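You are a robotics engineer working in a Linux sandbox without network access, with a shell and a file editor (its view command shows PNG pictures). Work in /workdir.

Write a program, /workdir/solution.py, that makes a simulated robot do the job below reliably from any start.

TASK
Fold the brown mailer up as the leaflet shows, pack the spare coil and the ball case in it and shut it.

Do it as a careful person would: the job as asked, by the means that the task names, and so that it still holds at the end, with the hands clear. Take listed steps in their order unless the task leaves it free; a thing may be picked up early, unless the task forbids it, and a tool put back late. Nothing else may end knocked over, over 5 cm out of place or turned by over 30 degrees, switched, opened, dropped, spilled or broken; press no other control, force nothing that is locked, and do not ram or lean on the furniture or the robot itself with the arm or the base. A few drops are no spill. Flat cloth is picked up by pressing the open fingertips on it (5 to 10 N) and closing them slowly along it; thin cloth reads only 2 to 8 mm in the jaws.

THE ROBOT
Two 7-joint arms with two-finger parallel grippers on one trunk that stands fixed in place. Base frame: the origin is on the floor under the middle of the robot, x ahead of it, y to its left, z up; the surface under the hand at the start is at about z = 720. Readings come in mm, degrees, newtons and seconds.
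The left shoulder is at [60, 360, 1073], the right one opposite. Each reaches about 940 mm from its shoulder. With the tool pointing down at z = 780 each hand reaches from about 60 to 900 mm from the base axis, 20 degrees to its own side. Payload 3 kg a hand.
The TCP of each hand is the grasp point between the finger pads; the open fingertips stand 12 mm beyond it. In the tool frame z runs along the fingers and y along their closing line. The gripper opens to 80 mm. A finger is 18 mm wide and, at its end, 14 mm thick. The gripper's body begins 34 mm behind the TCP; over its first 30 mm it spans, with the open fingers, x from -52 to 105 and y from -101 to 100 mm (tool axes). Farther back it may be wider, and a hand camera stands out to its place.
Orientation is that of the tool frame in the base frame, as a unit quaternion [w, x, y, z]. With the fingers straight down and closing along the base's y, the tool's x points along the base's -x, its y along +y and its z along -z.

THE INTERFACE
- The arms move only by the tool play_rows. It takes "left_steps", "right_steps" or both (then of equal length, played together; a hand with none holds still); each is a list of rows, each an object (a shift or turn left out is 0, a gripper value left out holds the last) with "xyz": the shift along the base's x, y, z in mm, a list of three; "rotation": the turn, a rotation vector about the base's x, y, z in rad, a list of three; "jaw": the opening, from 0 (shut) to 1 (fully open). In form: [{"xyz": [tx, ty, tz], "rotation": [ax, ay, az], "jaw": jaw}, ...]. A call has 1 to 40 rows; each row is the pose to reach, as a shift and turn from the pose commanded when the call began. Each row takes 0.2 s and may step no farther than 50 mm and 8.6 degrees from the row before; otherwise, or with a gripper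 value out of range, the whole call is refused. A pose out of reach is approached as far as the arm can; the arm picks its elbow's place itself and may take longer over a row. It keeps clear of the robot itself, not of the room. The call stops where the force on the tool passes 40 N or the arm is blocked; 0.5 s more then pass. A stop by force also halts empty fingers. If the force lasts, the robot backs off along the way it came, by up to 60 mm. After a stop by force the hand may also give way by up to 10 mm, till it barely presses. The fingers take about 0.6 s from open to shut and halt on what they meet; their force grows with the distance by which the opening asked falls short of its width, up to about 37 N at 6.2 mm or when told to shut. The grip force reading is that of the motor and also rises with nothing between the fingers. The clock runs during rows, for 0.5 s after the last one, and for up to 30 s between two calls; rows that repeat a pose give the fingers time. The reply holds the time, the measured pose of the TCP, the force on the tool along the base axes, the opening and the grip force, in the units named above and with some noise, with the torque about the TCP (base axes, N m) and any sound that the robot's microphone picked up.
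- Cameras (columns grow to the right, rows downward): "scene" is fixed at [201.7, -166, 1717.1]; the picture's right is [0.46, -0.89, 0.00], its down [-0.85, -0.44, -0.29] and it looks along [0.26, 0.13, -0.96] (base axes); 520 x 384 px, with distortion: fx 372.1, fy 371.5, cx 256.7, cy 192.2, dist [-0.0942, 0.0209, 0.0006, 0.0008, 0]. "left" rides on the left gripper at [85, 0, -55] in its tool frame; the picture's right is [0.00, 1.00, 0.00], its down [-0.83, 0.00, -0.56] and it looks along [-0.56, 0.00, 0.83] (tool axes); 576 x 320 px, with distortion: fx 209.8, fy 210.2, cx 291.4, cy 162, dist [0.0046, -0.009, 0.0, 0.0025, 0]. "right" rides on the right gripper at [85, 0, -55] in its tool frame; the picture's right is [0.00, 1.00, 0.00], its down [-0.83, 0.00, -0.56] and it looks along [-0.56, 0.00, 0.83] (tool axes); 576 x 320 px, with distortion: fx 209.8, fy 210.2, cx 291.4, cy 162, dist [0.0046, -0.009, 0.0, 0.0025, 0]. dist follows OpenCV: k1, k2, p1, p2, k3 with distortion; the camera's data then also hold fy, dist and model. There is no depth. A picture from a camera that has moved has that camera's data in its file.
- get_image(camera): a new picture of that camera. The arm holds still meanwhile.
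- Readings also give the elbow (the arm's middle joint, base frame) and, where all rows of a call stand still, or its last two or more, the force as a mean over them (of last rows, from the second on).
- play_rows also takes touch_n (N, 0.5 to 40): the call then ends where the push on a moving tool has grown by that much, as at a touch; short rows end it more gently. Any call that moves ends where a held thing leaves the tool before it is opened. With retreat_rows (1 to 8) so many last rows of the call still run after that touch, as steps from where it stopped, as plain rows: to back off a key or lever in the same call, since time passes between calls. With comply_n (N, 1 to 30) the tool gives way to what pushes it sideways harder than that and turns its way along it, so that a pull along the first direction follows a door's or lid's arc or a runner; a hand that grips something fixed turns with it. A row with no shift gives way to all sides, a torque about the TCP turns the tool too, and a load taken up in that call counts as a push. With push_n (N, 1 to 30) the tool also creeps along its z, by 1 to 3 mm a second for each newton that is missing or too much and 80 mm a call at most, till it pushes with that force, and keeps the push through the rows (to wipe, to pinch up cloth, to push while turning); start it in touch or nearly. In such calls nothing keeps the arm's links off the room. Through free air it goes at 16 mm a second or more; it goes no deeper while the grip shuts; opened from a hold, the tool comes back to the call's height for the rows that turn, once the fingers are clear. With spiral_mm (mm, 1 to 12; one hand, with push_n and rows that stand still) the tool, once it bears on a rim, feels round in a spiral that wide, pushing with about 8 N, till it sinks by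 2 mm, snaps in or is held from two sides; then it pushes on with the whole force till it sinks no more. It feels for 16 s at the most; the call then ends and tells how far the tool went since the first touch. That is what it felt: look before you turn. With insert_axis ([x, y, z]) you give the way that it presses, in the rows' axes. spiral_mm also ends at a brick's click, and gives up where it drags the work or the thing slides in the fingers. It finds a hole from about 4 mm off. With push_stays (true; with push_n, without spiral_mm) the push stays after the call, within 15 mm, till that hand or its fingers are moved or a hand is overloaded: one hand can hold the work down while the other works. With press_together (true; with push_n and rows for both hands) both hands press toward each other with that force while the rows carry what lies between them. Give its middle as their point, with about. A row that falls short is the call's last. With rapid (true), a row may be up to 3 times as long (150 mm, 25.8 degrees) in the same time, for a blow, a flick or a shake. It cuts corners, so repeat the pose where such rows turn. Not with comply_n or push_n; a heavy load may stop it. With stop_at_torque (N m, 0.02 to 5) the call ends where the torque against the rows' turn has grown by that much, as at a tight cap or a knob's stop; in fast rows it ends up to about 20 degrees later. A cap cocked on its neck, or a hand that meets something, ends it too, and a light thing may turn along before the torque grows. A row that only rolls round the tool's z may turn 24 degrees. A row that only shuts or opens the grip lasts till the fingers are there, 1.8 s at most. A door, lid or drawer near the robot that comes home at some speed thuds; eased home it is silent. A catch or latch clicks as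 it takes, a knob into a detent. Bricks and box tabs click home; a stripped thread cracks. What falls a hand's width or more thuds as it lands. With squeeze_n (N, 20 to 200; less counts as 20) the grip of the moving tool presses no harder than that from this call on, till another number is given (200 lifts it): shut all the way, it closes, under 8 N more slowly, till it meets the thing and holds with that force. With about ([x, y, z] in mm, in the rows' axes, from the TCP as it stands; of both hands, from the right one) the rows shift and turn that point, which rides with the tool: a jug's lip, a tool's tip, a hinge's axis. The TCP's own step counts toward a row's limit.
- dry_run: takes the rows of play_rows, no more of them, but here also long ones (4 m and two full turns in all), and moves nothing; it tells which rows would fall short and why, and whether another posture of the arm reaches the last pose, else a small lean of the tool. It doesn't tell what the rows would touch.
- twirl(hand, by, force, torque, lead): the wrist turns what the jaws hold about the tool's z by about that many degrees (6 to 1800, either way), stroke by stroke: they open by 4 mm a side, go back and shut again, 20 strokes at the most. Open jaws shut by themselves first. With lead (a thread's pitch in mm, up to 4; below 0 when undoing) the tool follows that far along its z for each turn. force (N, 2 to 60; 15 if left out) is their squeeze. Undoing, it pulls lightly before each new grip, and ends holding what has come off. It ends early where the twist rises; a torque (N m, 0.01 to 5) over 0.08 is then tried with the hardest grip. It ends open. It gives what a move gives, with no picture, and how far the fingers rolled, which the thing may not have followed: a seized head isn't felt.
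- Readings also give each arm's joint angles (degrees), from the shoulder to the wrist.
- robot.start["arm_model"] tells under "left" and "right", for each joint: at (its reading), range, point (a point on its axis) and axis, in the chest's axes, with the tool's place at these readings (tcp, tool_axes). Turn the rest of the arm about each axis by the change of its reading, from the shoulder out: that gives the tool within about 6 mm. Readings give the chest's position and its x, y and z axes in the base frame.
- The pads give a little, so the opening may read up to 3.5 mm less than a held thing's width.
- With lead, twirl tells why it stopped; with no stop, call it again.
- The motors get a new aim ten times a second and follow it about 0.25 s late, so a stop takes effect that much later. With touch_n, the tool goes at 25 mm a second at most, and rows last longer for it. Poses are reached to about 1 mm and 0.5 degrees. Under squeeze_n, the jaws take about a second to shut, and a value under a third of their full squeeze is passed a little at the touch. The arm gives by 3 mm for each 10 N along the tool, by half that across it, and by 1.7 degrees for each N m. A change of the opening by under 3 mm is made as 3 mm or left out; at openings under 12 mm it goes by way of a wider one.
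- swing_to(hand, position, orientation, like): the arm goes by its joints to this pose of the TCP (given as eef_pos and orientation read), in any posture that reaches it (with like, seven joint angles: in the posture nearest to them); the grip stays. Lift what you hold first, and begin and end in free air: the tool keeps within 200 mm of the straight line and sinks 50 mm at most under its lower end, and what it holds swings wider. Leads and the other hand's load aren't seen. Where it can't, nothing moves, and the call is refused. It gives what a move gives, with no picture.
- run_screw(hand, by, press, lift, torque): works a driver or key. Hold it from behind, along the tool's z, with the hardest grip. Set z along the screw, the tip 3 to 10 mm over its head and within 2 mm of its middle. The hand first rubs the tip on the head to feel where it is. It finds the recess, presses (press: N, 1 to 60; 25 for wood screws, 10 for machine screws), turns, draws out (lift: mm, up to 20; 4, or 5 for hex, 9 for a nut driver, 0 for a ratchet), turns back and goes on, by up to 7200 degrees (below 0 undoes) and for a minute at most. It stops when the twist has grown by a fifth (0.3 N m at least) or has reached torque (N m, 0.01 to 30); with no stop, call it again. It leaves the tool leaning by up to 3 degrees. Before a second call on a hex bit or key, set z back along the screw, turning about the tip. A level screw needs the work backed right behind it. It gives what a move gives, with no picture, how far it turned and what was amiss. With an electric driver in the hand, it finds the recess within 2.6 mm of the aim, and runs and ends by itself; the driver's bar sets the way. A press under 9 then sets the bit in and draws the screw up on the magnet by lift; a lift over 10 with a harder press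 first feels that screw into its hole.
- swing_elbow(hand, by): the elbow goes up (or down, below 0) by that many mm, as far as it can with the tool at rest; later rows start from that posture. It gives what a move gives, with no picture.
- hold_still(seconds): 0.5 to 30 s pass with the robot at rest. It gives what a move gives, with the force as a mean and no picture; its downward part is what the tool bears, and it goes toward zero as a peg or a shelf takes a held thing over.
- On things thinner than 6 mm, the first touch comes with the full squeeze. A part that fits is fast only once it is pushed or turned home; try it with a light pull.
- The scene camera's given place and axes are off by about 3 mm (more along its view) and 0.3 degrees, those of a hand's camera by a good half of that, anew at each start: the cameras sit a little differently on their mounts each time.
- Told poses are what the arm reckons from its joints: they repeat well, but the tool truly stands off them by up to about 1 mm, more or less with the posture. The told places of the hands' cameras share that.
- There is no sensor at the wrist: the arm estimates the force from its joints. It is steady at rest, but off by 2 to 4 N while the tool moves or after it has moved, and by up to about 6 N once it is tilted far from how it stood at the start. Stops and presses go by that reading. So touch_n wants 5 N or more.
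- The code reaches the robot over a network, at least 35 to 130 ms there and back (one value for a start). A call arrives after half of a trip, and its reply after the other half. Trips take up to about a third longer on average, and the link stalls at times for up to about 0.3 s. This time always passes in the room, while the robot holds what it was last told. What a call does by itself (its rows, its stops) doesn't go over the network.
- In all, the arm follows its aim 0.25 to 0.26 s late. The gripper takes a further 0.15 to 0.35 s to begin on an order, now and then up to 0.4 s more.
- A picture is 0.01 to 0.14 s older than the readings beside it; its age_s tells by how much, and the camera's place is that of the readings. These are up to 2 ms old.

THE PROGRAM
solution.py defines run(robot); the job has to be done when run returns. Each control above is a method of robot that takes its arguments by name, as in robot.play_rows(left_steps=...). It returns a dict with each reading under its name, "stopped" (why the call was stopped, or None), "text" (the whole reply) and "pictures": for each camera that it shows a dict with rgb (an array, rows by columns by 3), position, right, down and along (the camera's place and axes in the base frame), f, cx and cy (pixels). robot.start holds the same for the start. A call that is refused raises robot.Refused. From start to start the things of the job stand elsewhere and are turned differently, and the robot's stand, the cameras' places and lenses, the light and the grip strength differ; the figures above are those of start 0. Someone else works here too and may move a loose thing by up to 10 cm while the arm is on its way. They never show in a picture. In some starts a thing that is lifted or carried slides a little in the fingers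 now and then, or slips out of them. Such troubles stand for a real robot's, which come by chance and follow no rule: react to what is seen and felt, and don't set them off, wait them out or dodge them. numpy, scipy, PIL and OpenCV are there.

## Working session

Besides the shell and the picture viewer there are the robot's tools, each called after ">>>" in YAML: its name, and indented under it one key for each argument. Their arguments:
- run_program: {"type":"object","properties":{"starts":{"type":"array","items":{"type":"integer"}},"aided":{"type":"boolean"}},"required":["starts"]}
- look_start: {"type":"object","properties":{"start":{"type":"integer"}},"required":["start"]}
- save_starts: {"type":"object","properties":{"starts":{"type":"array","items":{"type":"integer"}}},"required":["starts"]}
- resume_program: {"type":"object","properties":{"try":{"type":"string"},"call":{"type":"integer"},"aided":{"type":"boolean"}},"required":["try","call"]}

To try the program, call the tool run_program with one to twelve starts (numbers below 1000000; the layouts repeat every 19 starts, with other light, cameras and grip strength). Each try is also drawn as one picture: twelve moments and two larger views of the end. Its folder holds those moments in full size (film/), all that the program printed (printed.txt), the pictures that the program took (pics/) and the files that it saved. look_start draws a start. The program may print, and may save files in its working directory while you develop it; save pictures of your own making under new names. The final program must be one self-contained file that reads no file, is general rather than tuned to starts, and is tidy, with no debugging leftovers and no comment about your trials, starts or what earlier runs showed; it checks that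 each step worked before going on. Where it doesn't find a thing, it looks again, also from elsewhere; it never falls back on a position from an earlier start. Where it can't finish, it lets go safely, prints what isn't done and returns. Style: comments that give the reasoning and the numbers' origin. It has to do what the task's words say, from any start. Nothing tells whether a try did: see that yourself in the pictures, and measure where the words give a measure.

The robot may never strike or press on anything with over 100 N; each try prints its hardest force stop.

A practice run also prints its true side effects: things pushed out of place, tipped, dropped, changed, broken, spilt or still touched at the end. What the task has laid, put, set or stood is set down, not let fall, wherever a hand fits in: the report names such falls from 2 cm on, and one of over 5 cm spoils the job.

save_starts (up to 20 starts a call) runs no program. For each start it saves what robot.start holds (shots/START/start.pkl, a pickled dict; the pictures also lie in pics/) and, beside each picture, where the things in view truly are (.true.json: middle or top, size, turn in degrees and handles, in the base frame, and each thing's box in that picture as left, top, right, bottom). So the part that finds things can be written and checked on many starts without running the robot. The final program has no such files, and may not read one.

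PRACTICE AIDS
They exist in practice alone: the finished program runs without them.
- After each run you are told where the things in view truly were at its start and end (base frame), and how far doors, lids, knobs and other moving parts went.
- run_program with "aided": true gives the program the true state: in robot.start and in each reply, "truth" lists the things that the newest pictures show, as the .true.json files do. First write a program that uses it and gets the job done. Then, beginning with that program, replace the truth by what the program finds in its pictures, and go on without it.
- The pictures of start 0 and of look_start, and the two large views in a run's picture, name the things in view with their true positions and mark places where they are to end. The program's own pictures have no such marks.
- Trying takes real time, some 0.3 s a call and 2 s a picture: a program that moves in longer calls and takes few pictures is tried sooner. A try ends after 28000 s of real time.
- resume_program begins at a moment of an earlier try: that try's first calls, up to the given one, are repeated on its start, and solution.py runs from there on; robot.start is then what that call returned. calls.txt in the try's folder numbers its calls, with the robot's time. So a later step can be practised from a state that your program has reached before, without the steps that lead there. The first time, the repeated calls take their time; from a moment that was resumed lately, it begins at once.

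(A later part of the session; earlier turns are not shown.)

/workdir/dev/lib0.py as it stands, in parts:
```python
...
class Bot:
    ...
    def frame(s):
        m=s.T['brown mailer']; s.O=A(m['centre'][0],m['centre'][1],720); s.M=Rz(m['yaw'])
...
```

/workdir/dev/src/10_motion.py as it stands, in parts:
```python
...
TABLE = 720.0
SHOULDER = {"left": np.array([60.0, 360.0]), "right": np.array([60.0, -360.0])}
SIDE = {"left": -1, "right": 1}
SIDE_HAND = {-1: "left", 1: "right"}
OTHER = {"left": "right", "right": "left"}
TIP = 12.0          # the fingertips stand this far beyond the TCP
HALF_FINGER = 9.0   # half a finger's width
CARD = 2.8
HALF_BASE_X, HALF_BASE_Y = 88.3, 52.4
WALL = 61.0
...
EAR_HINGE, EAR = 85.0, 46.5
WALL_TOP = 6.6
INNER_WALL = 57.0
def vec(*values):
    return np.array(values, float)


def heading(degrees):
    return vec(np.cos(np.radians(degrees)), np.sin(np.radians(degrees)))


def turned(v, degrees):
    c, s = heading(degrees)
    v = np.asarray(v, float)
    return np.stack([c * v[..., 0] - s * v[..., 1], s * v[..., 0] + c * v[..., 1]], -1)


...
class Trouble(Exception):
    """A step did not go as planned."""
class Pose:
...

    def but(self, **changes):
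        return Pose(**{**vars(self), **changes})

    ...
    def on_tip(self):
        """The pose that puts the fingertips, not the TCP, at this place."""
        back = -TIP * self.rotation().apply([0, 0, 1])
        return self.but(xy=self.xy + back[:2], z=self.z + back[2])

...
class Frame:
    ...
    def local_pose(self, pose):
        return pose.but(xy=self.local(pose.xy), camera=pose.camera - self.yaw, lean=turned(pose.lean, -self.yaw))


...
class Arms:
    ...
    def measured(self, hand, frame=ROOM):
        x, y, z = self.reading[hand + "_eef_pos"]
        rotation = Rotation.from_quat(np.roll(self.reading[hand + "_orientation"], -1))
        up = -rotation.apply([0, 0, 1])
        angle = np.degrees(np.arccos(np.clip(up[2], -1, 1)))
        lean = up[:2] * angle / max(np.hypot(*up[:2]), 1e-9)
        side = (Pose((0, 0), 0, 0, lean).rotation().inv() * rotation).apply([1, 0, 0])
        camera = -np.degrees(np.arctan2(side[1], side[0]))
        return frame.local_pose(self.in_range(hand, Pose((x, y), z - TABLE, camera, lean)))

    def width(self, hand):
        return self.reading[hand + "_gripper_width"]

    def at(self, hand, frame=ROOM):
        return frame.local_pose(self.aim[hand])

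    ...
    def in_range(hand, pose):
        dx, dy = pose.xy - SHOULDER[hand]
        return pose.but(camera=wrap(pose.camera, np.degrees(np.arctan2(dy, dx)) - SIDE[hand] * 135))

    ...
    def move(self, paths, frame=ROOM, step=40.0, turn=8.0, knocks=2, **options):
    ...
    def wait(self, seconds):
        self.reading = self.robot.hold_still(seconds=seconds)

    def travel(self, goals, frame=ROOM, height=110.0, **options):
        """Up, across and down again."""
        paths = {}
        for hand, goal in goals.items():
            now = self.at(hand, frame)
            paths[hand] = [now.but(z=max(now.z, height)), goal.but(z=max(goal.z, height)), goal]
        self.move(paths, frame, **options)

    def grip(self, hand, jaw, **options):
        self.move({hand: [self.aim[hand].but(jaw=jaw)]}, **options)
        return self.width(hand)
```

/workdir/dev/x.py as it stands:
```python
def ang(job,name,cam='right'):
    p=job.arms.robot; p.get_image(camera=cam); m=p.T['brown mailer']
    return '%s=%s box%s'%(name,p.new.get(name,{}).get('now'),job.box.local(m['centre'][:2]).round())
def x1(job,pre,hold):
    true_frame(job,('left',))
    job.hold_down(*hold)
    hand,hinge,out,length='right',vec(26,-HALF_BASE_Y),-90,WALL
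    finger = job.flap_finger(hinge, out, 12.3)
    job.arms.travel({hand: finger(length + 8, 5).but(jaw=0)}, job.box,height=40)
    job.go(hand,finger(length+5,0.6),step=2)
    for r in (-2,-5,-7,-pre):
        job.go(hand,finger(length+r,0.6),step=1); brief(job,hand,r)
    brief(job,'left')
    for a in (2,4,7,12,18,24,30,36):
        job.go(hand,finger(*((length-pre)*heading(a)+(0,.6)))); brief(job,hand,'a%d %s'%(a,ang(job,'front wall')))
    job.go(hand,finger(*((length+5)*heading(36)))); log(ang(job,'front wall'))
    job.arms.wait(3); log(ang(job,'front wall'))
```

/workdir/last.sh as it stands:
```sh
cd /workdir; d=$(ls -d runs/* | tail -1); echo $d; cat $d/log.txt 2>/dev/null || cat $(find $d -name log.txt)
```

```bash
cd /workdir && ./last.sh
```

```text
runs/035_start7
65 t=108 lag 5.5 reach 3.5 floor 12.7: box(1 0 0) fw=78 || l(-225 28 13) e(-5 0 0) F(-11 -1 1) w0 | r(41 59 18) e(0 1 10) F(3 -6 23) w50 | 
68 t=109 loaded: box(1 1 0) fw=78 || l(-225 28 13) e(-6 0 0) F(-14 -1 0) w0 | r(41 59 18) e(3 1 10) F(7 -6 25) w50 | 
71 t=112 up: box(1 1 0) fw=78 liw=15 lwt=12 || l(-218 28 43) e(-7 0 2) F(-13 -1 4) w0 | r(41 59 18) e(3 1 10) F(7 -5 24) w50 | 
74 t=117 lift: box(2 1 0) fw=78 liw=15 lwt=12 || l(-218 28 43) e(-6 0 2) F(-13 -1 4) w0 | r(41 60 18) e(4 2 10) F(7 -5 24) w50 | 
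78 t=121 set: box(2 1 0) fw=78 || l(-230 28 30) e(0 0 0) F(1 0 -1) w0 | r(41 60 18) e(1 2 10) F(3 -2 24) w50 | 
83 t=140 over: box(7 -4 5) fw=78 lfe=80 liw=2 low=8 lwt=31 || l(-62 -1 61) e(0 -1 0) F(-1 0 2) w0 | r(41 59 18) e(0 1 10) F(3 -5 22) w50 | 
86 t=143 side: box(7 -4 5) fw=78 lfe=80 liw=2 low=8 lwt=31 || l(-177 -1 92) e(0 -1 0) F(-2 1 0) w0 | r(41 59 18) e(0 1 10) F(3 -4 22) w50 | 
== call 87 after job.raise_side(-1)
== call 88 after true_frame(job,("left",))
== call 90 after job.hold_down("right",(110,60),0,28)
   ! 92 ['stopped in row 11 (left hand): the force on the tool passed its limit at 40 N']
96 t=160 (50, 46, 33, 45): box(12 2 1) lfe=80 liw=82 || l(-133 -9 82) e(-7 3 13) F(-13 0 30) w44 | r(117 62 18) e(1 2 10) F(2 -2 23) w50 | 
99 t=163 (1.4, 46, 33, 45): box(12 1 1) fw=78 lfe=80 liw=87 low=7 lwt=48 || l(-78 -11 70) e(-1 1 1) F(-8 1 1) w46 | r(116 62 18) e(1 2 10) F(4 -3 24) w50 | 
102 t=165 (1.4, 44, 16, 42): box(11 0 2) fw=78 lfe=80 liw=98 low=10 lwt=40 || l(-71 -12 62) e(2 0 0) F(4 3 -3) w42 | r(115 62 18) e(0 2 10) F(1 -2 23) w50 | 
105 t=166 (1.4, 42, 0, 36): box(11 0 2) fw=78 lfe=80 liw=96 low=10 lwt=42 || l(-72 -12 55) e(0 0 1) F(1 0 2) w36 | r(115 62 18) e(-1 2 10) F(-1 -1 20) w50 | 
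108 t=168 (1.4, 32, 0, 30): box(11 0 2) fw=78 lfe=80 liw=96 low=2 lwt=50 || l(-75 -12 46) e(0 0 2) F(-3 -2 2) w31 | r(115 62 18) e(-1 2 10) F(0 -1 23) w50 | 
111 t=170 (1.4, 24, 0, 22): box(11 0 2) fw=78 lfe=80 liw=108 lwt=46 || l(-78 -12 38) e(1 0 2) F(0 2 4) w22 | r(115 62 18) e(-1 2 10) F(0 -2 23) w50 | 
114 t=172 (1.4, 24, 0, 15): box(11 0 2) fw=78 lfe=80 liw=112 lwt=42 || l(-81 -12 38) e(1 0 2) F(1 3 3) w14 | r(115 62 18) e(-1 2 10) F(0 -2 23) w50 | 
118 t=175 shut: box(10 0 2) fw=78 lfe=75 liw=109 lwt=46 || l(-85 -12 38) e(0 0 2) F(-2 -1 11) w4 | r(115 62 18) e(-1 2 10) F(1 -3 24) w50 | 
122 t=179 rolled: box(10 0 2) fw=78 lfe=75 liw=68 low=8 lwt=23 || l(-84 -11 130) e(1 1 0) F(1 -2 0) w30 | r(114 62 18) e(-1 2 10) F(-1 -1 23) w50 | 
== call 123 after job.roll_side(-1)
```

```bash
cd /workdir && cat > dev/src/50_job.py <<'E'


class Job:
    def __init__(self, robot):
        self.arms = Arms(robot)
        self.box = Frame()

    def go(self, hand, *poses, **options):
        self.arms.move({hand: list(poses)}, self.box, **options)

    def note(self, *a):
        pass

    def retire(self, *hands):
        """Up and back to the hand's own side, where it is out of the other hand's way."""
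        paths = {}
        for hand in hands or SHOULDER:
            now, side = self.arms.at(hand, self.box), SIDE[hand]
            paths[hand] = [now.but(z=max(now.z, 130)), Pose((side * 240, -15), 190, -90 + side * 45)]
        self.arms.move(paths, self.box)

    def hold_down(self, hand, xy, away, lean, opening=50):
        """Press the card to the table with both fingertips, about 23 N, leaning away from the other hand."""
        pose = Pose(xy, CARD + HALF_FINGER * np.sin(np.radians(lean)), away, lean * heading(away), jaw=opening).on_tip()
        self.arms.travel({hand: pose.but(z=pose.z + 8)}, self.box)
        self.go(hand, pose.but(z=pose.z - 9.5), step=2)

    def flap_finger(self, hinge, out, floor):
        def finger(reach, z, lean=0):
            """Where the hand is when the inner corner of its fingertip is at this place."""
            reach, z = vec(reach, z + floor - TIP) + HALF_FINGER * heading(-lean)
            return Pose(hinge + reach * heading(out), z, out, lean * heading(out)).on_tip()
        return finger

    def pick_edge(self, hand, hinge, out, length, rise=45):
        """Lift the free edge of a flap that lies flat, by the friction of a shut finger, and get below it."""
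        holder = OTHER[hand]
        hold = self.arms.at(holder, self.box)
        finger = self.flap_finger(hinge, out, TIP)
        self.arms.travel({hand: finger(length + 8, 5).but(jaw=0)}, self.box)
        self.go(hand, finger(length + 8, -1.5), step=0.8)
        floor = self.arms.measured(hand).z
        finger = self.flap_finger(hinge, out, floor)
        self.go(hand, finger(length + 8, 2), finger(length + 5, 0.7), step=3)
        reach = length - 2
        for _ in range(5):
            self.go(hand, finger(reach, 0.7), step=1.5)
            lag = (self.arms.measured(hand, self.box).xy - self.arms.at(hand, self.box).xy) @ heading(out)
            if lag > 1.3:
                break
            reach -= 2
        else:
            raise Trouble("the flap's edge is not where it was seen")
        finger = self.flap_finger(hinge + (reach + lag - length) * heading(out), out, floor)
        self.arms.move({hand: [finger(length - 7, 0.7)], holder: [hold.but(xy=hold.xy + 3 * heading(out))]}, self.box, step=0.8)
        self.note("loaded %.1f" % (reach + lag - length))
        self.go(hand, *(finger(*((length - 7) * heading(a) + (0, 2))) for a in np.linspace(0, rise, 12)))
        self.arms.wait(5)
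        self.note("lift")
        self.go(hand, finger(*((length - 5) * heading(rise * 0.7))), finger(*((length - 2) * heading(rise / 2))), step=4)
        self.arms.move({hand: [finger(*((length + 7) * heading(rise / 2)))], holder: [hold]}, self.box, step=3)
        self.note("set")
        return finger

    def raise_flap(self, hand, hinge, out, length, angle, seconds, lean):
        finger = self.pick_edge(hand, hinge, out, length)

        def behind(degrees):
            tilt = min(lean, 4 + degrees / 3)
            if degrees + tilt < 85:
                return finger(*((length - 4) * heading(degrees) - 8 * heading(90 - tilt)), tilt)
            radius = np.interp(degrees, (90, angle), (length - 11, length - 18))
            return finger(*(radius * heading(degrees) + CARD / 2 * heading(degrees - 90) + (0, CARD / 2)), tilt)

        self.go(hand, finger(length + 7, 5, 10), finger(length - 5, 5, 10), step=4)
        self.go(hand, *map(behind, np.linspace(24, angle, 14)), step=7)
        self.arms.wait(seconds)
        self.note("over")
        self.go(hand, behind(100), behind(80), finger(length / 2 + 5, length - 8, lean), step=8)

    def loosen_side(self, side):
        hand, out = SIDE_HAND[side], 90 - side * 90
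        self.hold_down(OTHER[hand], (-side * 35, 0), out + 180, 12)
        self.pick_edge(hand, vec(side * (HALF_BASE_X + WALL + WALL_TOP / 2), 0), out, INNER_WALL + WALL_TOP / 2 + 2, 55)
        self.retire()

    def front_wall(self):
        self.hold_down("left", (10, 22), 105, 28)
        self.raise_flap("right", vec(26, -HALF_BASE_Y), -90, WALL, 139, 11, 20)
        self.note("front wall")
        self.retire()

    def back_ear(self, side):
        hand = SIDE_HAND[side]
        self.hold_down(OTHER[hand], (-side * 42, 78), 90 + side * 90, 15)
        self.raise_flap(hand, vec(side * EAR_HINGE, 78), 90 - side * 90, EAR, 146, 10, 33)
        self.note("back ear")
        self.retire()

    def front_ear(self, side):
        hand = SIDE_HAND[side]

        def pinch(degrees):
            along = 90 - side * (90 - degrees)
            return Pose(vec(side * EAR_HINGE, -HALF_BASE_Y) + 36 * heading(along), 40, along + 180)

        self.hold_down(OTHER[hand], (-side * 135, 25), 90 + side * 90, 15)
        self.arms.travel({hand: pinch(15).but(xy=pinch(0).xy - (0, 5), jaw=60)}, self.box)
        self.go(hand, pinch(15))
        self.arms.grip(hand, 0, squeeze_n=20)
        self.go(hand, *(pinch(a) for a in np.linspace(15, 140, 18)))
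        self.arms.wait(9)
        self.note("over")
        self.go(hand, *(pinch(a) for a in np.linspace(140, 84, 8)))
        self.arms.grip(hand, 25)
        self.go(hand, pinch(84).but(z=110))
        self.note("front ear")
        self.retire()

    def on_back_wall(self, x, along, off, degrees):
        """A point that rides on the back wall and the lid: so far from the wall's crease and off its inner face."""
        y, z = vec(HALF_BASE_Y, CARD / 2) + turned((along, off), degrees)
        return (x, y), z

    def lid_grip(self, hand, degrees, along=196):
        side = SIDE[hand]
        xy, z = self.on_back_wall(side * 45, along, 0, degrees)
        rotation = Rotation.from_euler("x", degrees - 90, degrees=True) * Pose(xy, z, 90 - side * 90, (side * 25, 0)).rotation()
        return Pose.of(xy, z, rotation)

    def back_wall(self):
        def crank(degrees, off=30):
            return Pose(*self.on_back_wall(-EAR_HINGE - 2, 32, off, degrees), -90, (0, 52 - degrees))

        self.arms.travel({"left": crank(0, 70).but(jaw=40)}, self.box)
        self.go("left", crank(0), step=15)
        self.arms.grip("left", 0, squeeze_n=200)
        self.note("ear pinched")
        for a in (15, 30, 45):
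            self.go("left", *map(crank, np.linspace(a - 12, a, 5)))
            self.note(a)
        self.go("left", *map(crank, np.linspace(48, 60, 5)))
        self.note("cranked")
        self.arms.travel({"right": self.lid_grip("right", 60, 250).but(jaw=80)}, self.box, height=240)
        self.go("right", self.lid_grip("right", 60), step=15)
        self.arms.grip("right", 0, squeeze_n=200)
        self.note("lid pinched")
        self.arms.grip("left", 30)
        self.go("left", crank(60).but(z=90, lean=(0, -15)), Pose((-200, -15), 110, -90))
        self.go("right", *(self.lid_grip("right", a, 192) for a in np.linspace(60, 91, 10)))
        self.note("upright")

    def straddle(self, side, out, z, lean, opening):
        """The outer pad's tip is out from the side wall's crease and z above the table."""
        q, z = vec(out, z) + opening / 2 * heading(180 - lean)
        return Pose((side * (HALF_BASE_X + q), -15), z, -90, (side * lean, 0), jaw=opening).on_tip()

    def raise_side(self, side):
        hand, root = SIDE_HAND[side], WALL + WALL_TOP / 2

        def scoop(degrees, below, opening):
            reach, z = (INNER_WALL + 2) * heading(degrees)
            return self.straddle(side, root + reach + (degrees > 60) * below / np.tan(np.radians(degrees)) * -1, z - below, 0, opening)

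        def pinch(outer, inner):
            reach, z = WALL * heading(outer) + WALL_TOP * heading((outer + inner) / 2) + 40 * heading(inner)
            return Pose((side * (HALF_BASE_X + reach), -15), z, -90, (side * (90 - inner), 0))

        self.arms.travel({hand: self.straddle(side, root + INNER_WALL + 14, 8, 0, 70)}, self.box)
        self.go(hand, *(scoop(*a) for a in ((20, 12, 70), (35, 12, 60), (50, 13, 50), (65, 17, 40), (80, 24, 28), (90, 29, 16))), step=6)
        self.note("scooped")
        self.arms.move({hand: [pinch(0, 90).but(jaw=0)]}, self.box, squeeze_n=200)
        self.arms.wait(0.5)
        self.note("pinched")
        for a in (20, 40):
            self.go(hand, *(pinch(b, 90 + b / 4) for b in np.linspace(a - 15, a, 4)), step=5)
            self.note(a)
        self.go(hand, *(pinch(a, 90 + a / 4) for a in np.linspace(45, 88, 9)), step=6)
        self.arms.wait(6)
        self.note("raised")
        self.go(hand, *(pinch(a, 90 + a / 4) for a in np.linspace(80, 45, 5)), step=10)
        self.arms.grip(hand, 50)
        now = self.arms.at(hand, self.box)
        self.go(hand, now.but(z=now.z + 45), self.straddle(side, 115, 115, 33, 45))
        self.note("side")

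    def roll_side(self, side):
        hand = SIDE_HAND[side]
        self.go(hand, self.straddle(side, 115, 60, 33, 45))
        for a in ((50, 46, 33, 45), (1.4, 46, 33, 45), (1.4, 44, 16, 42), (1.4, 42, 0, 36), (1.4, 32, 0, 30), (1.4, 24, 0, 22), (1.4, 24, 0, 15)):
            self.go(hand, self.straddle(side, *a), step=6, turn=4)
            self.note(a)
        self.go(hand, self.straddle(side, 1.4, 24, 0, 9.4).but(jaw=0), squeeze_n=200)
        self.arms.wait(1)
        self.note("shut")
        self.arms.grip(hand, 30)
        self.go(hand, self.arms.at(hand, self.box).but(z=90), Pose((side * 200, -15), 110, -90))
        self.note("rolled")
E
python3 - <<'E'
s=open('/workdir/dev/src/10_motion.py').read()
s=s.replace('''    def but(self, **changes):''','''    @classmethod
    def of(cls, xy, z, rotation):
        up = -rotation.apply([0, 0, 1])
        angle = np.degrees(np.arccos(np.clip(up[2], -1, 1)))
        lean = up[:2] * angle / max(np.hypot(*up[:2]), 1e-9)
        side = (cls(xy, z, 0, lean).rotation().inv() * rotation).apply([1, 0, 0])
        return cls(xy, z, -np.degrees(np.arctan2(side[1], side[0])), lean)

    def but(self, **changes):''')
a=s.index("        up = -rotation.apply([0, 0, 1])\n        angle = np.degrees(np.arccos(np.clip(up[2], -1, 1)))\n        lean = up[:2] * angle / max(np.hypot(*up[:2]), 1e-9)\n        side = (Pose(")
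b=s.index("    def width")
s=s[:a]+"        return frame.local_pose(self.in_range(hand, Pose.of((x, y), z - TABLE, rotation)))\n\n"+s[b:]
open('/workdir/dev/src/10_motion.py','w').write(s)
E
python3 dev/fake.py 521 25 -95 'job.loosen_side(-1)' '@lwt=20' 'job.loosen_side(1)' '@lwt=20 rwt=20' 'job.front_wall()' '@lwt=20 rwt=20 fw=78' 'job.back_ear(-1)' '@lwt=20 rwt=20 fw=78 lbe=86' 'job.back_ear(1)' '@lwt=20 rwt=20 fw=78 lbe=86 rbe=86 -lfe' 'job.front_ear(-1)' '@lwt=20 rwt=20 fw=78 lbe=86 rbe=86 lfe=80 -rfe' 'job.front_ear(1)' '@lwt=20 rwt=20 fw=78 lfe=80 rfe=80' 'job.back_wall()' '@rwt=20 fw=78 lfe=80 rfe=80 bw=90 lbe=86 rbe=86 -tf' 'job.raise_side(-1)' 'job.roll_side(-1)'
```

```text
base x 521
job.loosen_side(-1)          gap(96, 'hub', 'hub', 9, 12) lim(27, 'r', 'q4', 2) elbowY-334 far+126 err0 t29
job.loosen_side(1)           gap(91, 'hub', 'hub', 20, 12) lim(27, 'r', 'q4', 15) elbowY-334 far+111 err0 t29
job.front_wall()             gap(12, 'hub', 'l7', 31, 12) lim(25, 'r', 'q4', 37) elbowY-336 far+187 err0 t56
     l:cam/table (-3, 25, 9)
job.back_ear(-1)             gap(-1, 'hub', 'hub', 45, 12) lim(27, 'r', 'q4', 38) elbowY-336 far+197 err0 t47
     l:cam/table (2, 49, 14)
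job.back_ear(1)              gap(31, 'hub', 'hub', 59, 12) lim(27, 'r', 'q4', 54) elbowY-336 far+189 err0 t47
     l:cam/lbe (-5, 58, 9)
     l:body/lbe (-1, 53, 9)
     r:cam/table (2, 63, 14)
job.front_ear(-1)            gap(66, 'palm', 'hub', 74, 2) lim(6, 'l', 'q7', 68) elbowY-334 far+117 err0 t31
     r:palm/rfe (-2, 67, 9)
job.front_ear(1)             gap(87, 'cam', 'palm', 81, 12) lim(7, 'r', 'q7', 78) elbowY-334 far+144 err0 t31
job.back_wall()              gap(91, 'palm', 'fing', 97, 2) lim(13, 'l', 'q2', 87) elbowY-334 far+329 err3 t21
job.raise_side(-1)           gap(-6, 'l7', 'palm', 104, 18) lim(32, 'l', 'q4', 107) elbowY-311 far+147 err0 t26
     l:palm/lfe (-7, 100, 1)
job.roll_side(-1)            gap(46, 'palm', 'fing', 118, 2) lim(32, 'l', 'q4', 108) elbowY-311 far+147 err0 t16
     l:f1/lfe (-8, 116, 1)
     l:u1/lfe (-5, 116, 1)
```

```bash
cd /workdir && ls && ls dev dev/src && cat dev/src/10_motion.py
```

```text
a.png
build.py
dev
geo.py
last.sh
m1.png
m2.png
mont.py
pics
runs
shots
solution.py
start0
dev:
armd.py
e1.py
fake.py
hook.py
kin.py
lib0.py
model.py
rect.py
src
t1.py
top.py
x.py

dev/src:
10_motion.py
50_job.py
import re

import numpy as np
from scipy.spatial.transform import Rotation

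TABLE = 720.0
SHOULDER = {"left": np.array([60.0, 360.0]), "right": np.array([60.0, -360.0])}
SIDE = {"left": -1, "right": 1}
SIDE_HAND = {-1: "left", 1: "right"}
OTHER = {"left": "right", "right": "left"}
TIP = 12.0          # the fingertips stand this far beyond the TCP
HALF_FINGER = 9.0   # half a finger's width
CARD = 2.8

HALF_BASE_X, HALF_BASE_Y = 88.3, 52.4
WALL = 61.0
LID = 102.0
TUCK = 54.0
EAR_HINGE, EAR = 85.0, 46.5
WALL_TOP = 6.6
INNER_WALL = 57.0


def vec(*values):
    return np.array(values, float)


def heading(degrees):
    return vec(np.cos(np.radians(degrees)), np.sin(np.radians(degrees)))


def turned(v, degrees):
    c, s = heading(degrees)
    v = np.asarray(v, float)
    return np.stack([c * v[..., 0] - s * v[..., 1], s * v[..., 0] + c * v[..., 1]], -1)


def wrap(degrees, middle=0.0):
    return (degrees - middle + 180) % 360 - 180 + middle


class Trouble(Exception):
    """A step did not go as planned."""


class Pose:
    def __init__(self, xy, z, camera, lean=(0, 0), jaw=None):
        self.xy, self.z, self.camera = np.array(xy, float), float(z), float(camera)
        self.lean, self.jaw = np.array(lean, float), jaw

    @classmethod
    def of(cls, xy, z, rotation):
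        up = -rotation.apply([0, 0, 1])
        angle = np.degrees(np.arccos(np.clip(up[2], -1, 1)))
        lean = up[:2] * angle / max(np.hypot(*up[:2]), 1e-9)
        side = (cls(xy, z, 0, lean).rotation().inv() * rotation).apply([1, 0, 0])
        return cls(xy, z, -np.degrees(np.arctan2(side[1], side[0])), lean)

    def but(self, **changes):
        return Pose(**{**vars(self), **changes})

    def position(self):
        return vec(*self.xy, TABLE + self.z)

    def rotation(self):
        tilt = Rotation.from_rotvec(vec(-self.lean[1], self.lean[0], 0), degrees=True)
        return tilt * Rotation.from_euler("xz", [180, self.camera], degrees=True)

    def on_tip(self):
        """The pose that puts the fingertips, not the TCP, at this place."""
        back = -TIP * self.rotation().apply([0, 0, 1])
        return self.but(xy=self.xy + back[:2], z=self.z + back[2])

    def toward(self, other, part):
        return Pose(*(a + (b - a) * part for a, b in zip(
            (self.xy, self.z, self.camera, self.lean), (other.xy, other.z, other.camera, other.lean))), other.jaw)


class Frame:
    def __init__(self, xy=(0, 0), yaw=0.0):
        self.xy, self.yaw = np.array(xy, float), float(yaw)

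    def point(self, xy):
        return self.xy + turned(xy, self.yaw)

    def local(self, xy):
        return turned(np.asarray(xy) - self.xy, -self.yaw)

    def pose(self, pose):
        return pose.but(xy=self.point(pose.xy), camera=pose.camera + self.yaw, lean=turned(pose.lean, self.yaw))

    def local_pose(self, pose):
        return pose.but(xy=self.local(pose.xy), camera=pose.camera - self.yaw, lean=turned(pose.lean, -self.yaw))


ROOM = Frame()


class Arms:
    def __init__(self, robot):
        self.robot, self.reading = robot, robot.start
        self.aim = {hand: self.measured(hand) for hand in SHOULDER}
        self.jaw = {hand: None for hand in SHOULDER}

    def measured(self, hand, frame=ROOM):
        x, y, z = self.reading[hand + "_eef_pos"]
        rotation = Rotation.from_quat(np.roll(self.reading[hand + "_orientation"], -1))
        return frame.local_pose(self.in_range(hand, Pose.of((x, y), z - TABLE, rotation)))

    def width(self, hand):
        return self.reading[hand + "_gripper_width"]

    def at(self, hand, frame=ROOM):
        return frame.local_pose(self.aim[hand])

    @staticmethod
    def in_range(hand, pose):
        dx, dy = pose.xy - SHOULDER[hand]
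        return pose.but(camera=wrap(pose.camera, np.degrees(np.arctan2(dy, dx)) - SIDE[hand] * 135))

    def rows(self, paths, frame, step, turn):
        rows = {hand: [] for hand in paths}
        now = {hand: self.aim[hand] for hand in paths}
        for i in range(max(map(len, paths.values()))):
            goal = {hand: self.in_range(hand, frame.pose(path[min(i, len(path) - 1)])) for hand, path in paths.items()}
            count = 1
            for hand in paths:
                a, b = now[hand], goal[hand]
                angle = np.hypot(b.camera - a.camera, np.linalg.norm(b.lean - a.lean))
                count = max(count, np.linalg.norm(b.position() - a.position()) / step, angle / turn)
            count = int(np.ceil(count - 1e-6))
            for hand in paths:
                rows[hand] += [now[hand].toward(goal[hand], k / count) for k in range(1, count + 1)]
            now = goal
        return rows

    def row(self, hand, pose):
        start = self.aim[hand]
        row = {"xyz": (pose.position() - start.position()).tolist(),
               "rotation": (pose.rotation() * start.rotation().inv()).as_rotvec().tolist()}
        # An order to shut that is given again makes shut fingers open for a moment, so only changes are sent.
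        if pose.jaw not in (None, self.jaw[hand]):
            row["jaw"], self.jaw[hand] = pose.jaw / 80, pose.jaw
        return row

    def move(self, paths, frame=ROOM, step=40.0, turn=8.0, knocks=2, **options):
        rows = self.rows(paths, frame, step, turn)
        while any(rows.values()):
            steps = {hand + "_steps": [self.row(hand, pose) for pose in rows[hand][:40]] for hand in rows}
            self.reading = self.robot.play_rows(**steps, **options)
            stop = self.reading["stopped"]
            if not stop and "out of reach" not in self.reading["text"]:
                for hand in rows:
                    self.aim[hand], rows[hand] = rows[hand][:40][-1].but(jaw=None), rows[hand][40:]
                continue
            # After a stop the robot takes the measured poses of both hands as its aims.
            resting = {hand: [self.aim[hand]] for hand in SHOULDER if hand not in rows}
            self.aim = {hand: self.measured(hand) for hand in SHOULDER}
            row = re.search(r"row (\d+).*passed its limit", stop or "")
            if not row or not knocks:
                raise Trouble(stop or "a hand could not reach its place")
            # A fingertip that chatters on something hard trips the limit too, so go on from just before the stop.
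            knocks -= 1
            if resting:
                self.move(resting, step=2, knocks=0)
            done = max(int(row.group(1)) - 2, 0)
            rows = self.rows({hand: rows[hand][done:] for hand in rows}, ROOM, step, turn)

    def wait(self, seconds):
        self.reading = self.robot.hold_still(seconds=seconds)

    def travel(self, goals, frame=ROOM, height=110.0, **options):
        """Up, across and down again."""
        paths = {}
        for hand, goal in goals.items():
            now = self.at(hand, frame)
            paths[hand] = [now.but(z=max(now.z, height)), goal.but(z=max(goal.z, height)), goal]
        self.move(paths, frame, **options)

    def grip(self, hand, jaw, **options):
        self.move({hand: [self.aim[hand].but(jaw=jaw)]}, **options)
        return self.width(hand)
```

```bash
cd /workdir && cat dev/src/50_job.py && cat dev/hook.py && cat build.py
```

```text
class Job:
    def __init__(self, robot):
        self.arms = Arms(robot)
        self.box = Frame()

    def go(self, hand, *poses, **options):
        self.arms.move({hand: list(poses)}, self.box, **options)

    def note(self, *a):
        pass

    def retire(self, *hands):
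        """Up and back to the hand's own side, where it is out of the other hand's way."""
        paths = {}
        for hand in hands or SHOULDER:
            now, side = self.arms.at(hand, self.box), SIDE[hand]
            paths[hand] = [now.but(z=max(now.z, 130)), Pose((side * 240, -15), 190, -90 + side * 45)]
        self.arms.move(paths, self.box)

    def hold_down(self, hand, xy, away, lean, opening=50):
        """Press the card to the table with both fingertips, about 23 N, leaning away from the other hand."""
        pose = Pose(xy, CARD + HALF_FINGER * np.sin(np.radians(lean)), away, lean * heading(away), jaw=opening).on_tip()
        self.arms.travel({hand: pose.but(z=pose.z + 8)}, self.box)
        self.go(hand, pose.but(z=pose.z - 9.5), step=2)

    def flap_finger(self, hinge, out, floor):
        def finger(reach, z, lean=0):
            """Where the hand is when the inner corner of its fingertip is at this place."""
            reach, z = vec(reach, z + floor - TIP) + HALF_FINGER * heading(-lean)
            return Pose(hinge + reach * heading(out), z, out, lean * heading(out)).on_tip()
        return finger

    def pick_edge(self, hand, hinge, out, length, rise=45):
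        """Lift the free edge of a flap that lies flat, by the friction of a shut finger, and get below it."""
        holder = OTHER[hand]
        hold = self.arms.at(holder, self.box)
        finger = self.flap_finger(hinge, out, TIP)
        self.arms.travel({hand: finger(length + 8, 5).but(jaw=0)}, self.box)
        self.go(hand, finger(length + 8, -1.5), step=0.8)
        floor = self.arms.measured(hand).z
        finger = self.flap_finger(hinge, out, floor)
        self.go(hand, finger(length + 8, 2), finger(length + 5, 0.7), step=3)
        reach = length - 2
        for _ in range(5):
            self.go(hand, finger(reach, 0.7), step=1.5)
            lag = (self.arms.measured(hand, self.box).xy - self.arms.at(hand, self.box).xy) @ heading(out)
            if lag > 1.3:
                break
            reach -= 2
        else:
            raise Trouble("the flap's edge is not where it was seen")
        finger = self.flap_finger(hinge + (reach + lag - length) * heading(out), out, floor)
        self.arms.move({hand: [finger(length - 7, 0.7)], holder: [hold.but(xy=hold.xy + 3 * heading(out))]}, self.box, step=0.8)
        self.note("loaded %.1f" % (reach + lag - length))
        self.go(hand, *(finger(*((length - 7) * heading(a) + (0, 2))) for a in np.linspace(0, rise, 12)))
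        self.arms.wait(5)
        self.note("lift")
        self.go(hand, finger(*((length - 5) * heading(rise * 0.7))), finger(*((length - 2) * heading(rise / 2))), step=4)
        self.arms.move({hand: [finger(*((length + 7) * heading(rise / 2)))], holder: [hold]}, self.box, step=3)
        self.note("set")
        return finger

    def raise_flap(self, hand, hinge, out, length, angle, seconds, lean):
        finger = self.pick_edge(hand, hinge, out, length)

        def behind(degrees):
            tilt = min(lean, 4 + degrees / 3)
            if degrees + tilt < 85:
                return finger(*((length - 4) * heading(degrees) - 8 * heading(90 - tilt)), tilt)
            radius = np.interp(degrees, (90, angle), (length - 11, length - 18))
            return finger(*(radius * heading(degrees) + CARD / 2 * heading(degrees - 90) + (0, CARD / 2)), tilt)

        self.go(hand, finger(length + 7, 5, 10), finger(length - 5, 5, 10), step=4)
        self.go(hand, *map(behind, np.linspace(24, angle, 14)), step=7)
        self.arms.wait(seconds)
        self.note("over")
        self.go(hand, behind(100), behind(80), finger(length / 2 + 5, length - 8, lean), step=8)

    def loosen_side(self, side):
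        hand, out = SIDE_HAND[side], 90 - side * 90
        self.hold_down(OTHER[hand], (-side * 35, 0), out + 180, 12)
        self.pick_edge(hand, vec(side * (HALF_BASE_X + WALL + WALL_TOP / 2), 0), out, INNER_WALL + WALL_TOP / 2 + 2, 55)
        self.retire()

    def front_wall(self):
        self.hold_down("left", (10, 22), 105, 28)
        self.raise_flap("right", vec(26, -HALF_BASE_Y), -90, WALL, 139, 11, 20)
        self.note("front wall")
        self.retire()

    def back_ear(self, side):
        hand = SIDE_HAND[side]
        self.hold_down(OTHER[hand], (-side * 42, 78), 90 + side * 90, 15)
        self.raise_flap(hand, vec(side * EAR_HINGE, 78), 90 - side * 90, EAR, 146, 10, 33)
        self.note("back ear")
        self.retire()

    def front_ear(self, side):
        hand = SIDE_HAND[side]

        def pinch(degrees):
            along = 90 - side * (90 - degrees)
            return Pose(vec(side * EAR_HINGE, -HALF_BASE_Y) + 36 * heading(along), 40, along + 180)

        self.hold_down(OTHER[hand], (-side * 135, 25), 90 + side * 90, 15)
        self.arms.travel({hand: pinch(15).but(xy=pinch(0).xy - (0, 5), jaw=60)}, self.box)
        self.go(hand, pinch(15))
        self.arms.grip(hand, 0, squeeze_n=20)
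        self.go(hand, *(pinch(a) for a in np.linspace(15, 140, 18)))
        self.arms.wait(9)
        self.note("over")
        self.go(hand, *(pinch(a) for a in np.linspace(140, 84, 8)))
        self.arms.grip(hand, 25)
        self.go(hand, pinch(84).but(z=110))
        self.note("front ear")
        self.retire()

    def on_back_wall(self, x, along, off, degrees):
        """A point that rides on the back wall and the lid: so far from the wall's crease and off its inner face."""
        y, z = vec(HALF_BASE_Y, CARD / 2) + turned((along, off), degrees)
        return (x, y), z

    def lid_grip(self, hand, degrees, along=196):
        side = SIDE[hand]
        xy, z = self.on_back_wall(side * 45, along, 0, degrees)
        rotation = Rotation.from_euler("x", degrees - 90, degrees=True) * Pose(xy, z, 90 - side * 90, (side * 25, 0)).rotation()
        return Pose.of(xy, z, rotation)

    def back_wall(self):
        def crank(degrees, off=30):
            return Pose(*self.on_back_wall(-EAR_HINGE - 2, 32, off, degrees), -90, (0, 52 - degrees))

        self.arms.travel({"left": crank(0, 70).but(jaw=40)}, self.box)
        self.go("left", crank(0), step=15)
        self.arms.grip("left", 0, squeeze_n=200)
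        self.note("ear pinched")
        for a in (15, 30, 45):
            self.go("left", *map(crank, np.linspace(a - 12, a, 5)))
            self.note(a)
        self.go("left", *map(crank, np.linspace(48, 60, 5)))
        self.note("cranked")
        self.arms.travel({"right": self.lid_grip("right", 60, 250).but(jaw=80)}, self.box, height=240)
        self.go("right", self.lid_grip("right", 60), step=15)
        self.arms.grip("right", 0, squeeze_n=200)
        self.note("lid pinched")
        self.arms.grip("left", 30)
        self.go("left", crank(60).but(z=90, lean=(0, -15)), Pose((-200, -15), 110, -90))
        self.go("right", *(self.lid_grip("right", a, 192) for a in np.linspace(60, 91, 10)))
        self.note("upright")

    def straddle(self, side, out, z, lean, opening):
        """The outer pad's tip is out from the side wall's crease and z above the table."""
        q, z = vec(out, z) + opening / 2 * heading(180 - lean)
        return Pose((side * (HALF_BASE_X + q), -15), z, -90, (side * lean, 0), jaw=opening).on_tip()

    def raise_side(self, side):
        hand, root = SIDE_HAND[side], WALL + WALL_TOP / 2

        def scoop(degrees, below, opening):
            reach, z = (INNER_WALL + 2) * heading(degrees)
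            return self.straddle(side, root + reach + (degrees > 60) * below / np.tan(np.radians(degrees)) * -1, z - below, 0, opening)

        def pinch(outer, inner):
            reach, z = WALL * heading(outer) + WALL_TOP * heading((outer + inner) / 2) + 40 * heading(inner)
            return Pose((side * (HALF_BASE_X + reach), -15), z, -90, (side * (90 - inner), 0))

        self.arms.travel({hand: self.straddle(side, root + INNER_WALL + 14, 8, 0, 70)}, self.box)
        self.go(hand, *(scoop(*a) for a in ((20, 12, 70), (35, 12, 60), (50, 13, 50), (65, 17, 40), (80, 24, 28), (90, 29, 16))), step=6)
        self.note("scooped")
        self.arms.move({hand: [pinch(0, 90).but(jaw=0)]}, self.box, squeeze_n=200)
        self.arms.wait(0.5)
        self.note("pinched")
        for a in (20, 40):
            self.go(hand, *(pinch(b, 90 + b / 4) for b in np.linspace(a - 15, a, 4)), step=5)
            self.note(a)
        self.go(hand, *(pinch(a, 90 + a / 4) for a in np.linspace(45, 88, 9)), step=6)
        self.arms.wait(6)
        self.note("raised")
        self.go(hand, *(pinch(a, 90 + a / 4) for a in np.linspace(80, 45, 5)), step=10)
        self.arms.grip(hand, 50)
        now = self.arms.at(hand, self.box)
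        self.go(hand, now.but(z=now.z + 45), self.straddle(side, 115, 115, 33, 45))
        self.note("side")

    def roll_side(self, side):
        hand = SIDE_HAND[side]
        self.go(hand, self.straddle(side, 115, 60, 33, 45))
        for a in ((50, 46, 33, 45), (1.4, 46, 33, 45), (1.4, 44, 16, 42), (1.4, 42, 0, 36), (1.4, 32, 0, 30), (1.4, 24, 0, 22), (1.4, 24, 0, 15)):
            self.go(hand, self.straddle(side, *a), step=6, turn=4)
            self.note(a)
        self.go(hand, self.straddle(side, 1.4, 24, 0, 9.4).but(jaw=0), squeeze_n=200)
        self.arms.wait(1)
        self.note("shut")
        self.arms.grip(hand, 30)
        self.go(hand, self.arms.at(hand, self.box).but(z=90), Pose((side * 200, -15), 110, -90))
        self.note("rolled")

import pickle, os
LOG = open('log.txt', 'w')
np.set_printoptions(precision=1, suppress=True, linewidth=200)
def log(*a):
    LOG.write(' '.join(str(x) for x in a) + '\n'); LOG.flush()
class Proxy:
    def __init__(s, robot, n):
        s.r, s.n, s.start, s.Refused, s.T, s.rec = robot, n, robot.start, robot.Refused, {}, []
        s.seen(robot.start)
    def seen(s, r):
        t = r.get('truth'); s.new = {}
        if t:
            for x in (t['things'] if isinstance(t, dict) else t): s.new[x['name'].replace('brown mailer ', '')] = x
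        s.T.update(s.new)
    def __getattr__(s, k):
        def f(**kw):
            r = getattr(s.r, k)(**kw); s.n += 1; s.seen(r); s.last = r
            if k == 'play_rows':
                s.rec.append((s.n, kw, {h: r[h + '_joint angles'] for h in SHOULDER}, {h: (r[h + '_eef_pos'], r[h + '_orientation']) for h in SHOULDER}))
                extra = [l for l in r['text'].split('\n') if not l.startswith(('left_', 'right_', 'chest', 'clock', 'left joints', 'right joints', 'truth', 'stops so far'))]
                if extra: log('   !', s.n, [e.split(' (the readings')[0][:200] for e in extra])
            return r
        return f
def ini(k): return ''.join(w[0] for w in k.split())
def note(self, tag='', cams=None):
    p = self.arms.robot; T = {}
    for c in cams or CAMS:
        r = p.get_image(camera=c); T.update(p.new)
    m = T.get('brown mailer'); r = self.arms.reading
    s = '%d t=%.0f %s:' % (p.n, r['clock'], tag)
    if m: s += ' box(%.0f %.0f %.0f)%s' % (*self.box.local(m['centre'][:2]), wrap(m['yaw'] - self.box.yaw), ' z%.0f tilt%s' % (m['centre'][2] - 721, m['tilt']) if m['tilt'] or m['centre'][2] > 722.5 else '')
    s += ' ' + ' '.join('%s=%.0f' % (ini(k), v['now']) for k, v in sorted(T.items()) if 'now' in v and abs(v['now']) > 1.5) + ' || '
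    for h in SHOULDER:
        a, b = self.arms.measured(h, self.box), self.arms.at(h, self.box); F = np.array(r[h + '_wrist_force']); q = r[h + '_joint angles']
        s += '%s(%.0f %.0f %.0f) e(%.0f %.0f %.0f) F(%.0f %.0f %.0f) w%.0f | ' % (h[0], *a.xy, a.z, *(a.position() - b.position()), *turned(F[:2], -self.box.yaw), F[2], r[h + '_gripper_width'])
    log(s.replace('-0 ','0 ').replace('-0)','0)'))
Job.note = note
def true_frame(job, cams=('scene',)):
    p = job.arms.robot
    for c in cams: p.get_image(camera=c)
    m = p.T['brown mailer']; job.box = Frame(m['centre'][:2], m['yaw'])
def run(robot):
    p = Proxy(robot, CALL); job = Job(p)
    if STATE:
        st = pickle.loads(STATE)
        job.arms.aim = {h: Pose(**v) for h, v in st.pop('aim').items()}; job.box = Frame(**st.pop('box')); job.arms.jaw = st.pop('jaw'); vars(job).update(st)
    try:
        for stage in STAGES:
            exec(stage, globals(), {'job': job, 'p': p})
            st = {k: v for k, v in vars(job).items() if k != 'arms'}
            st['box'] = vars(job.box); st['jaw'] = job.arms.jaw; st['aim'] = {h: vars(v) for h, v in job.arms.aim.items()}
            pickle.dump(st, open('state_%d.pkl' % p.n, 'wb')); log('== call', p.n, 'after', stage)
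    except Trouble as e:
        log('TROUBLE', e); job.note('trouble', ('scene', 'left', 'right'))
    finally:
        pickle.dump(p.rec, open('rec.pkl', 'wb'))
def brief(job, h, tag=''):
    a, b = job.arms.measured(h, job.box), job.arms.at(h, job.box); r = job.arms.reading; F = np.array(r[h + '_wrist_force'])
    log(job.arms.robot.n, tag, 'cmd', np.r_[b.xy, b.z], 'is', np.r_[a.xy, a.z], 'F', np.r_[turned(F[:2], -job.box.yaw), F[2]], 'w', r[h + '_gripper_width'], 'T', np.array(r[h + '_torque']).round(2).tolist())
"""build.py [--from RUN CALL] [--cams a,b] stage... : development build;  build.py final : the real one"""
import sys,glob
src=''.join(open(f).read() for f in sorted(glob.glob('dev/src/*.py')))
a=sys.argv[1:]
if a==['final']:
    open('solution.py','w').write(src); sys.exit()
call,state,cams=0,None,('scene',)
while a[0].startswith('--'):
    if a[0]=='--from':
        call=int(a[2]); state=open(glob.glob('runs/%s*/state_%d.pkl'%(a[1],call))[0],'rb').read(); a=a[3:]
    else: cams=tuple(a[1].split(',')); a=a[2:]
open('solution.py','w').write(src+'\nCALL=%d\nSTATE=%r\nCAMS=%r\nSTAGES=%r\n'%(call,state,cams,a)+open('dev/hook.py').read()+open('dev/x.py').read())
```

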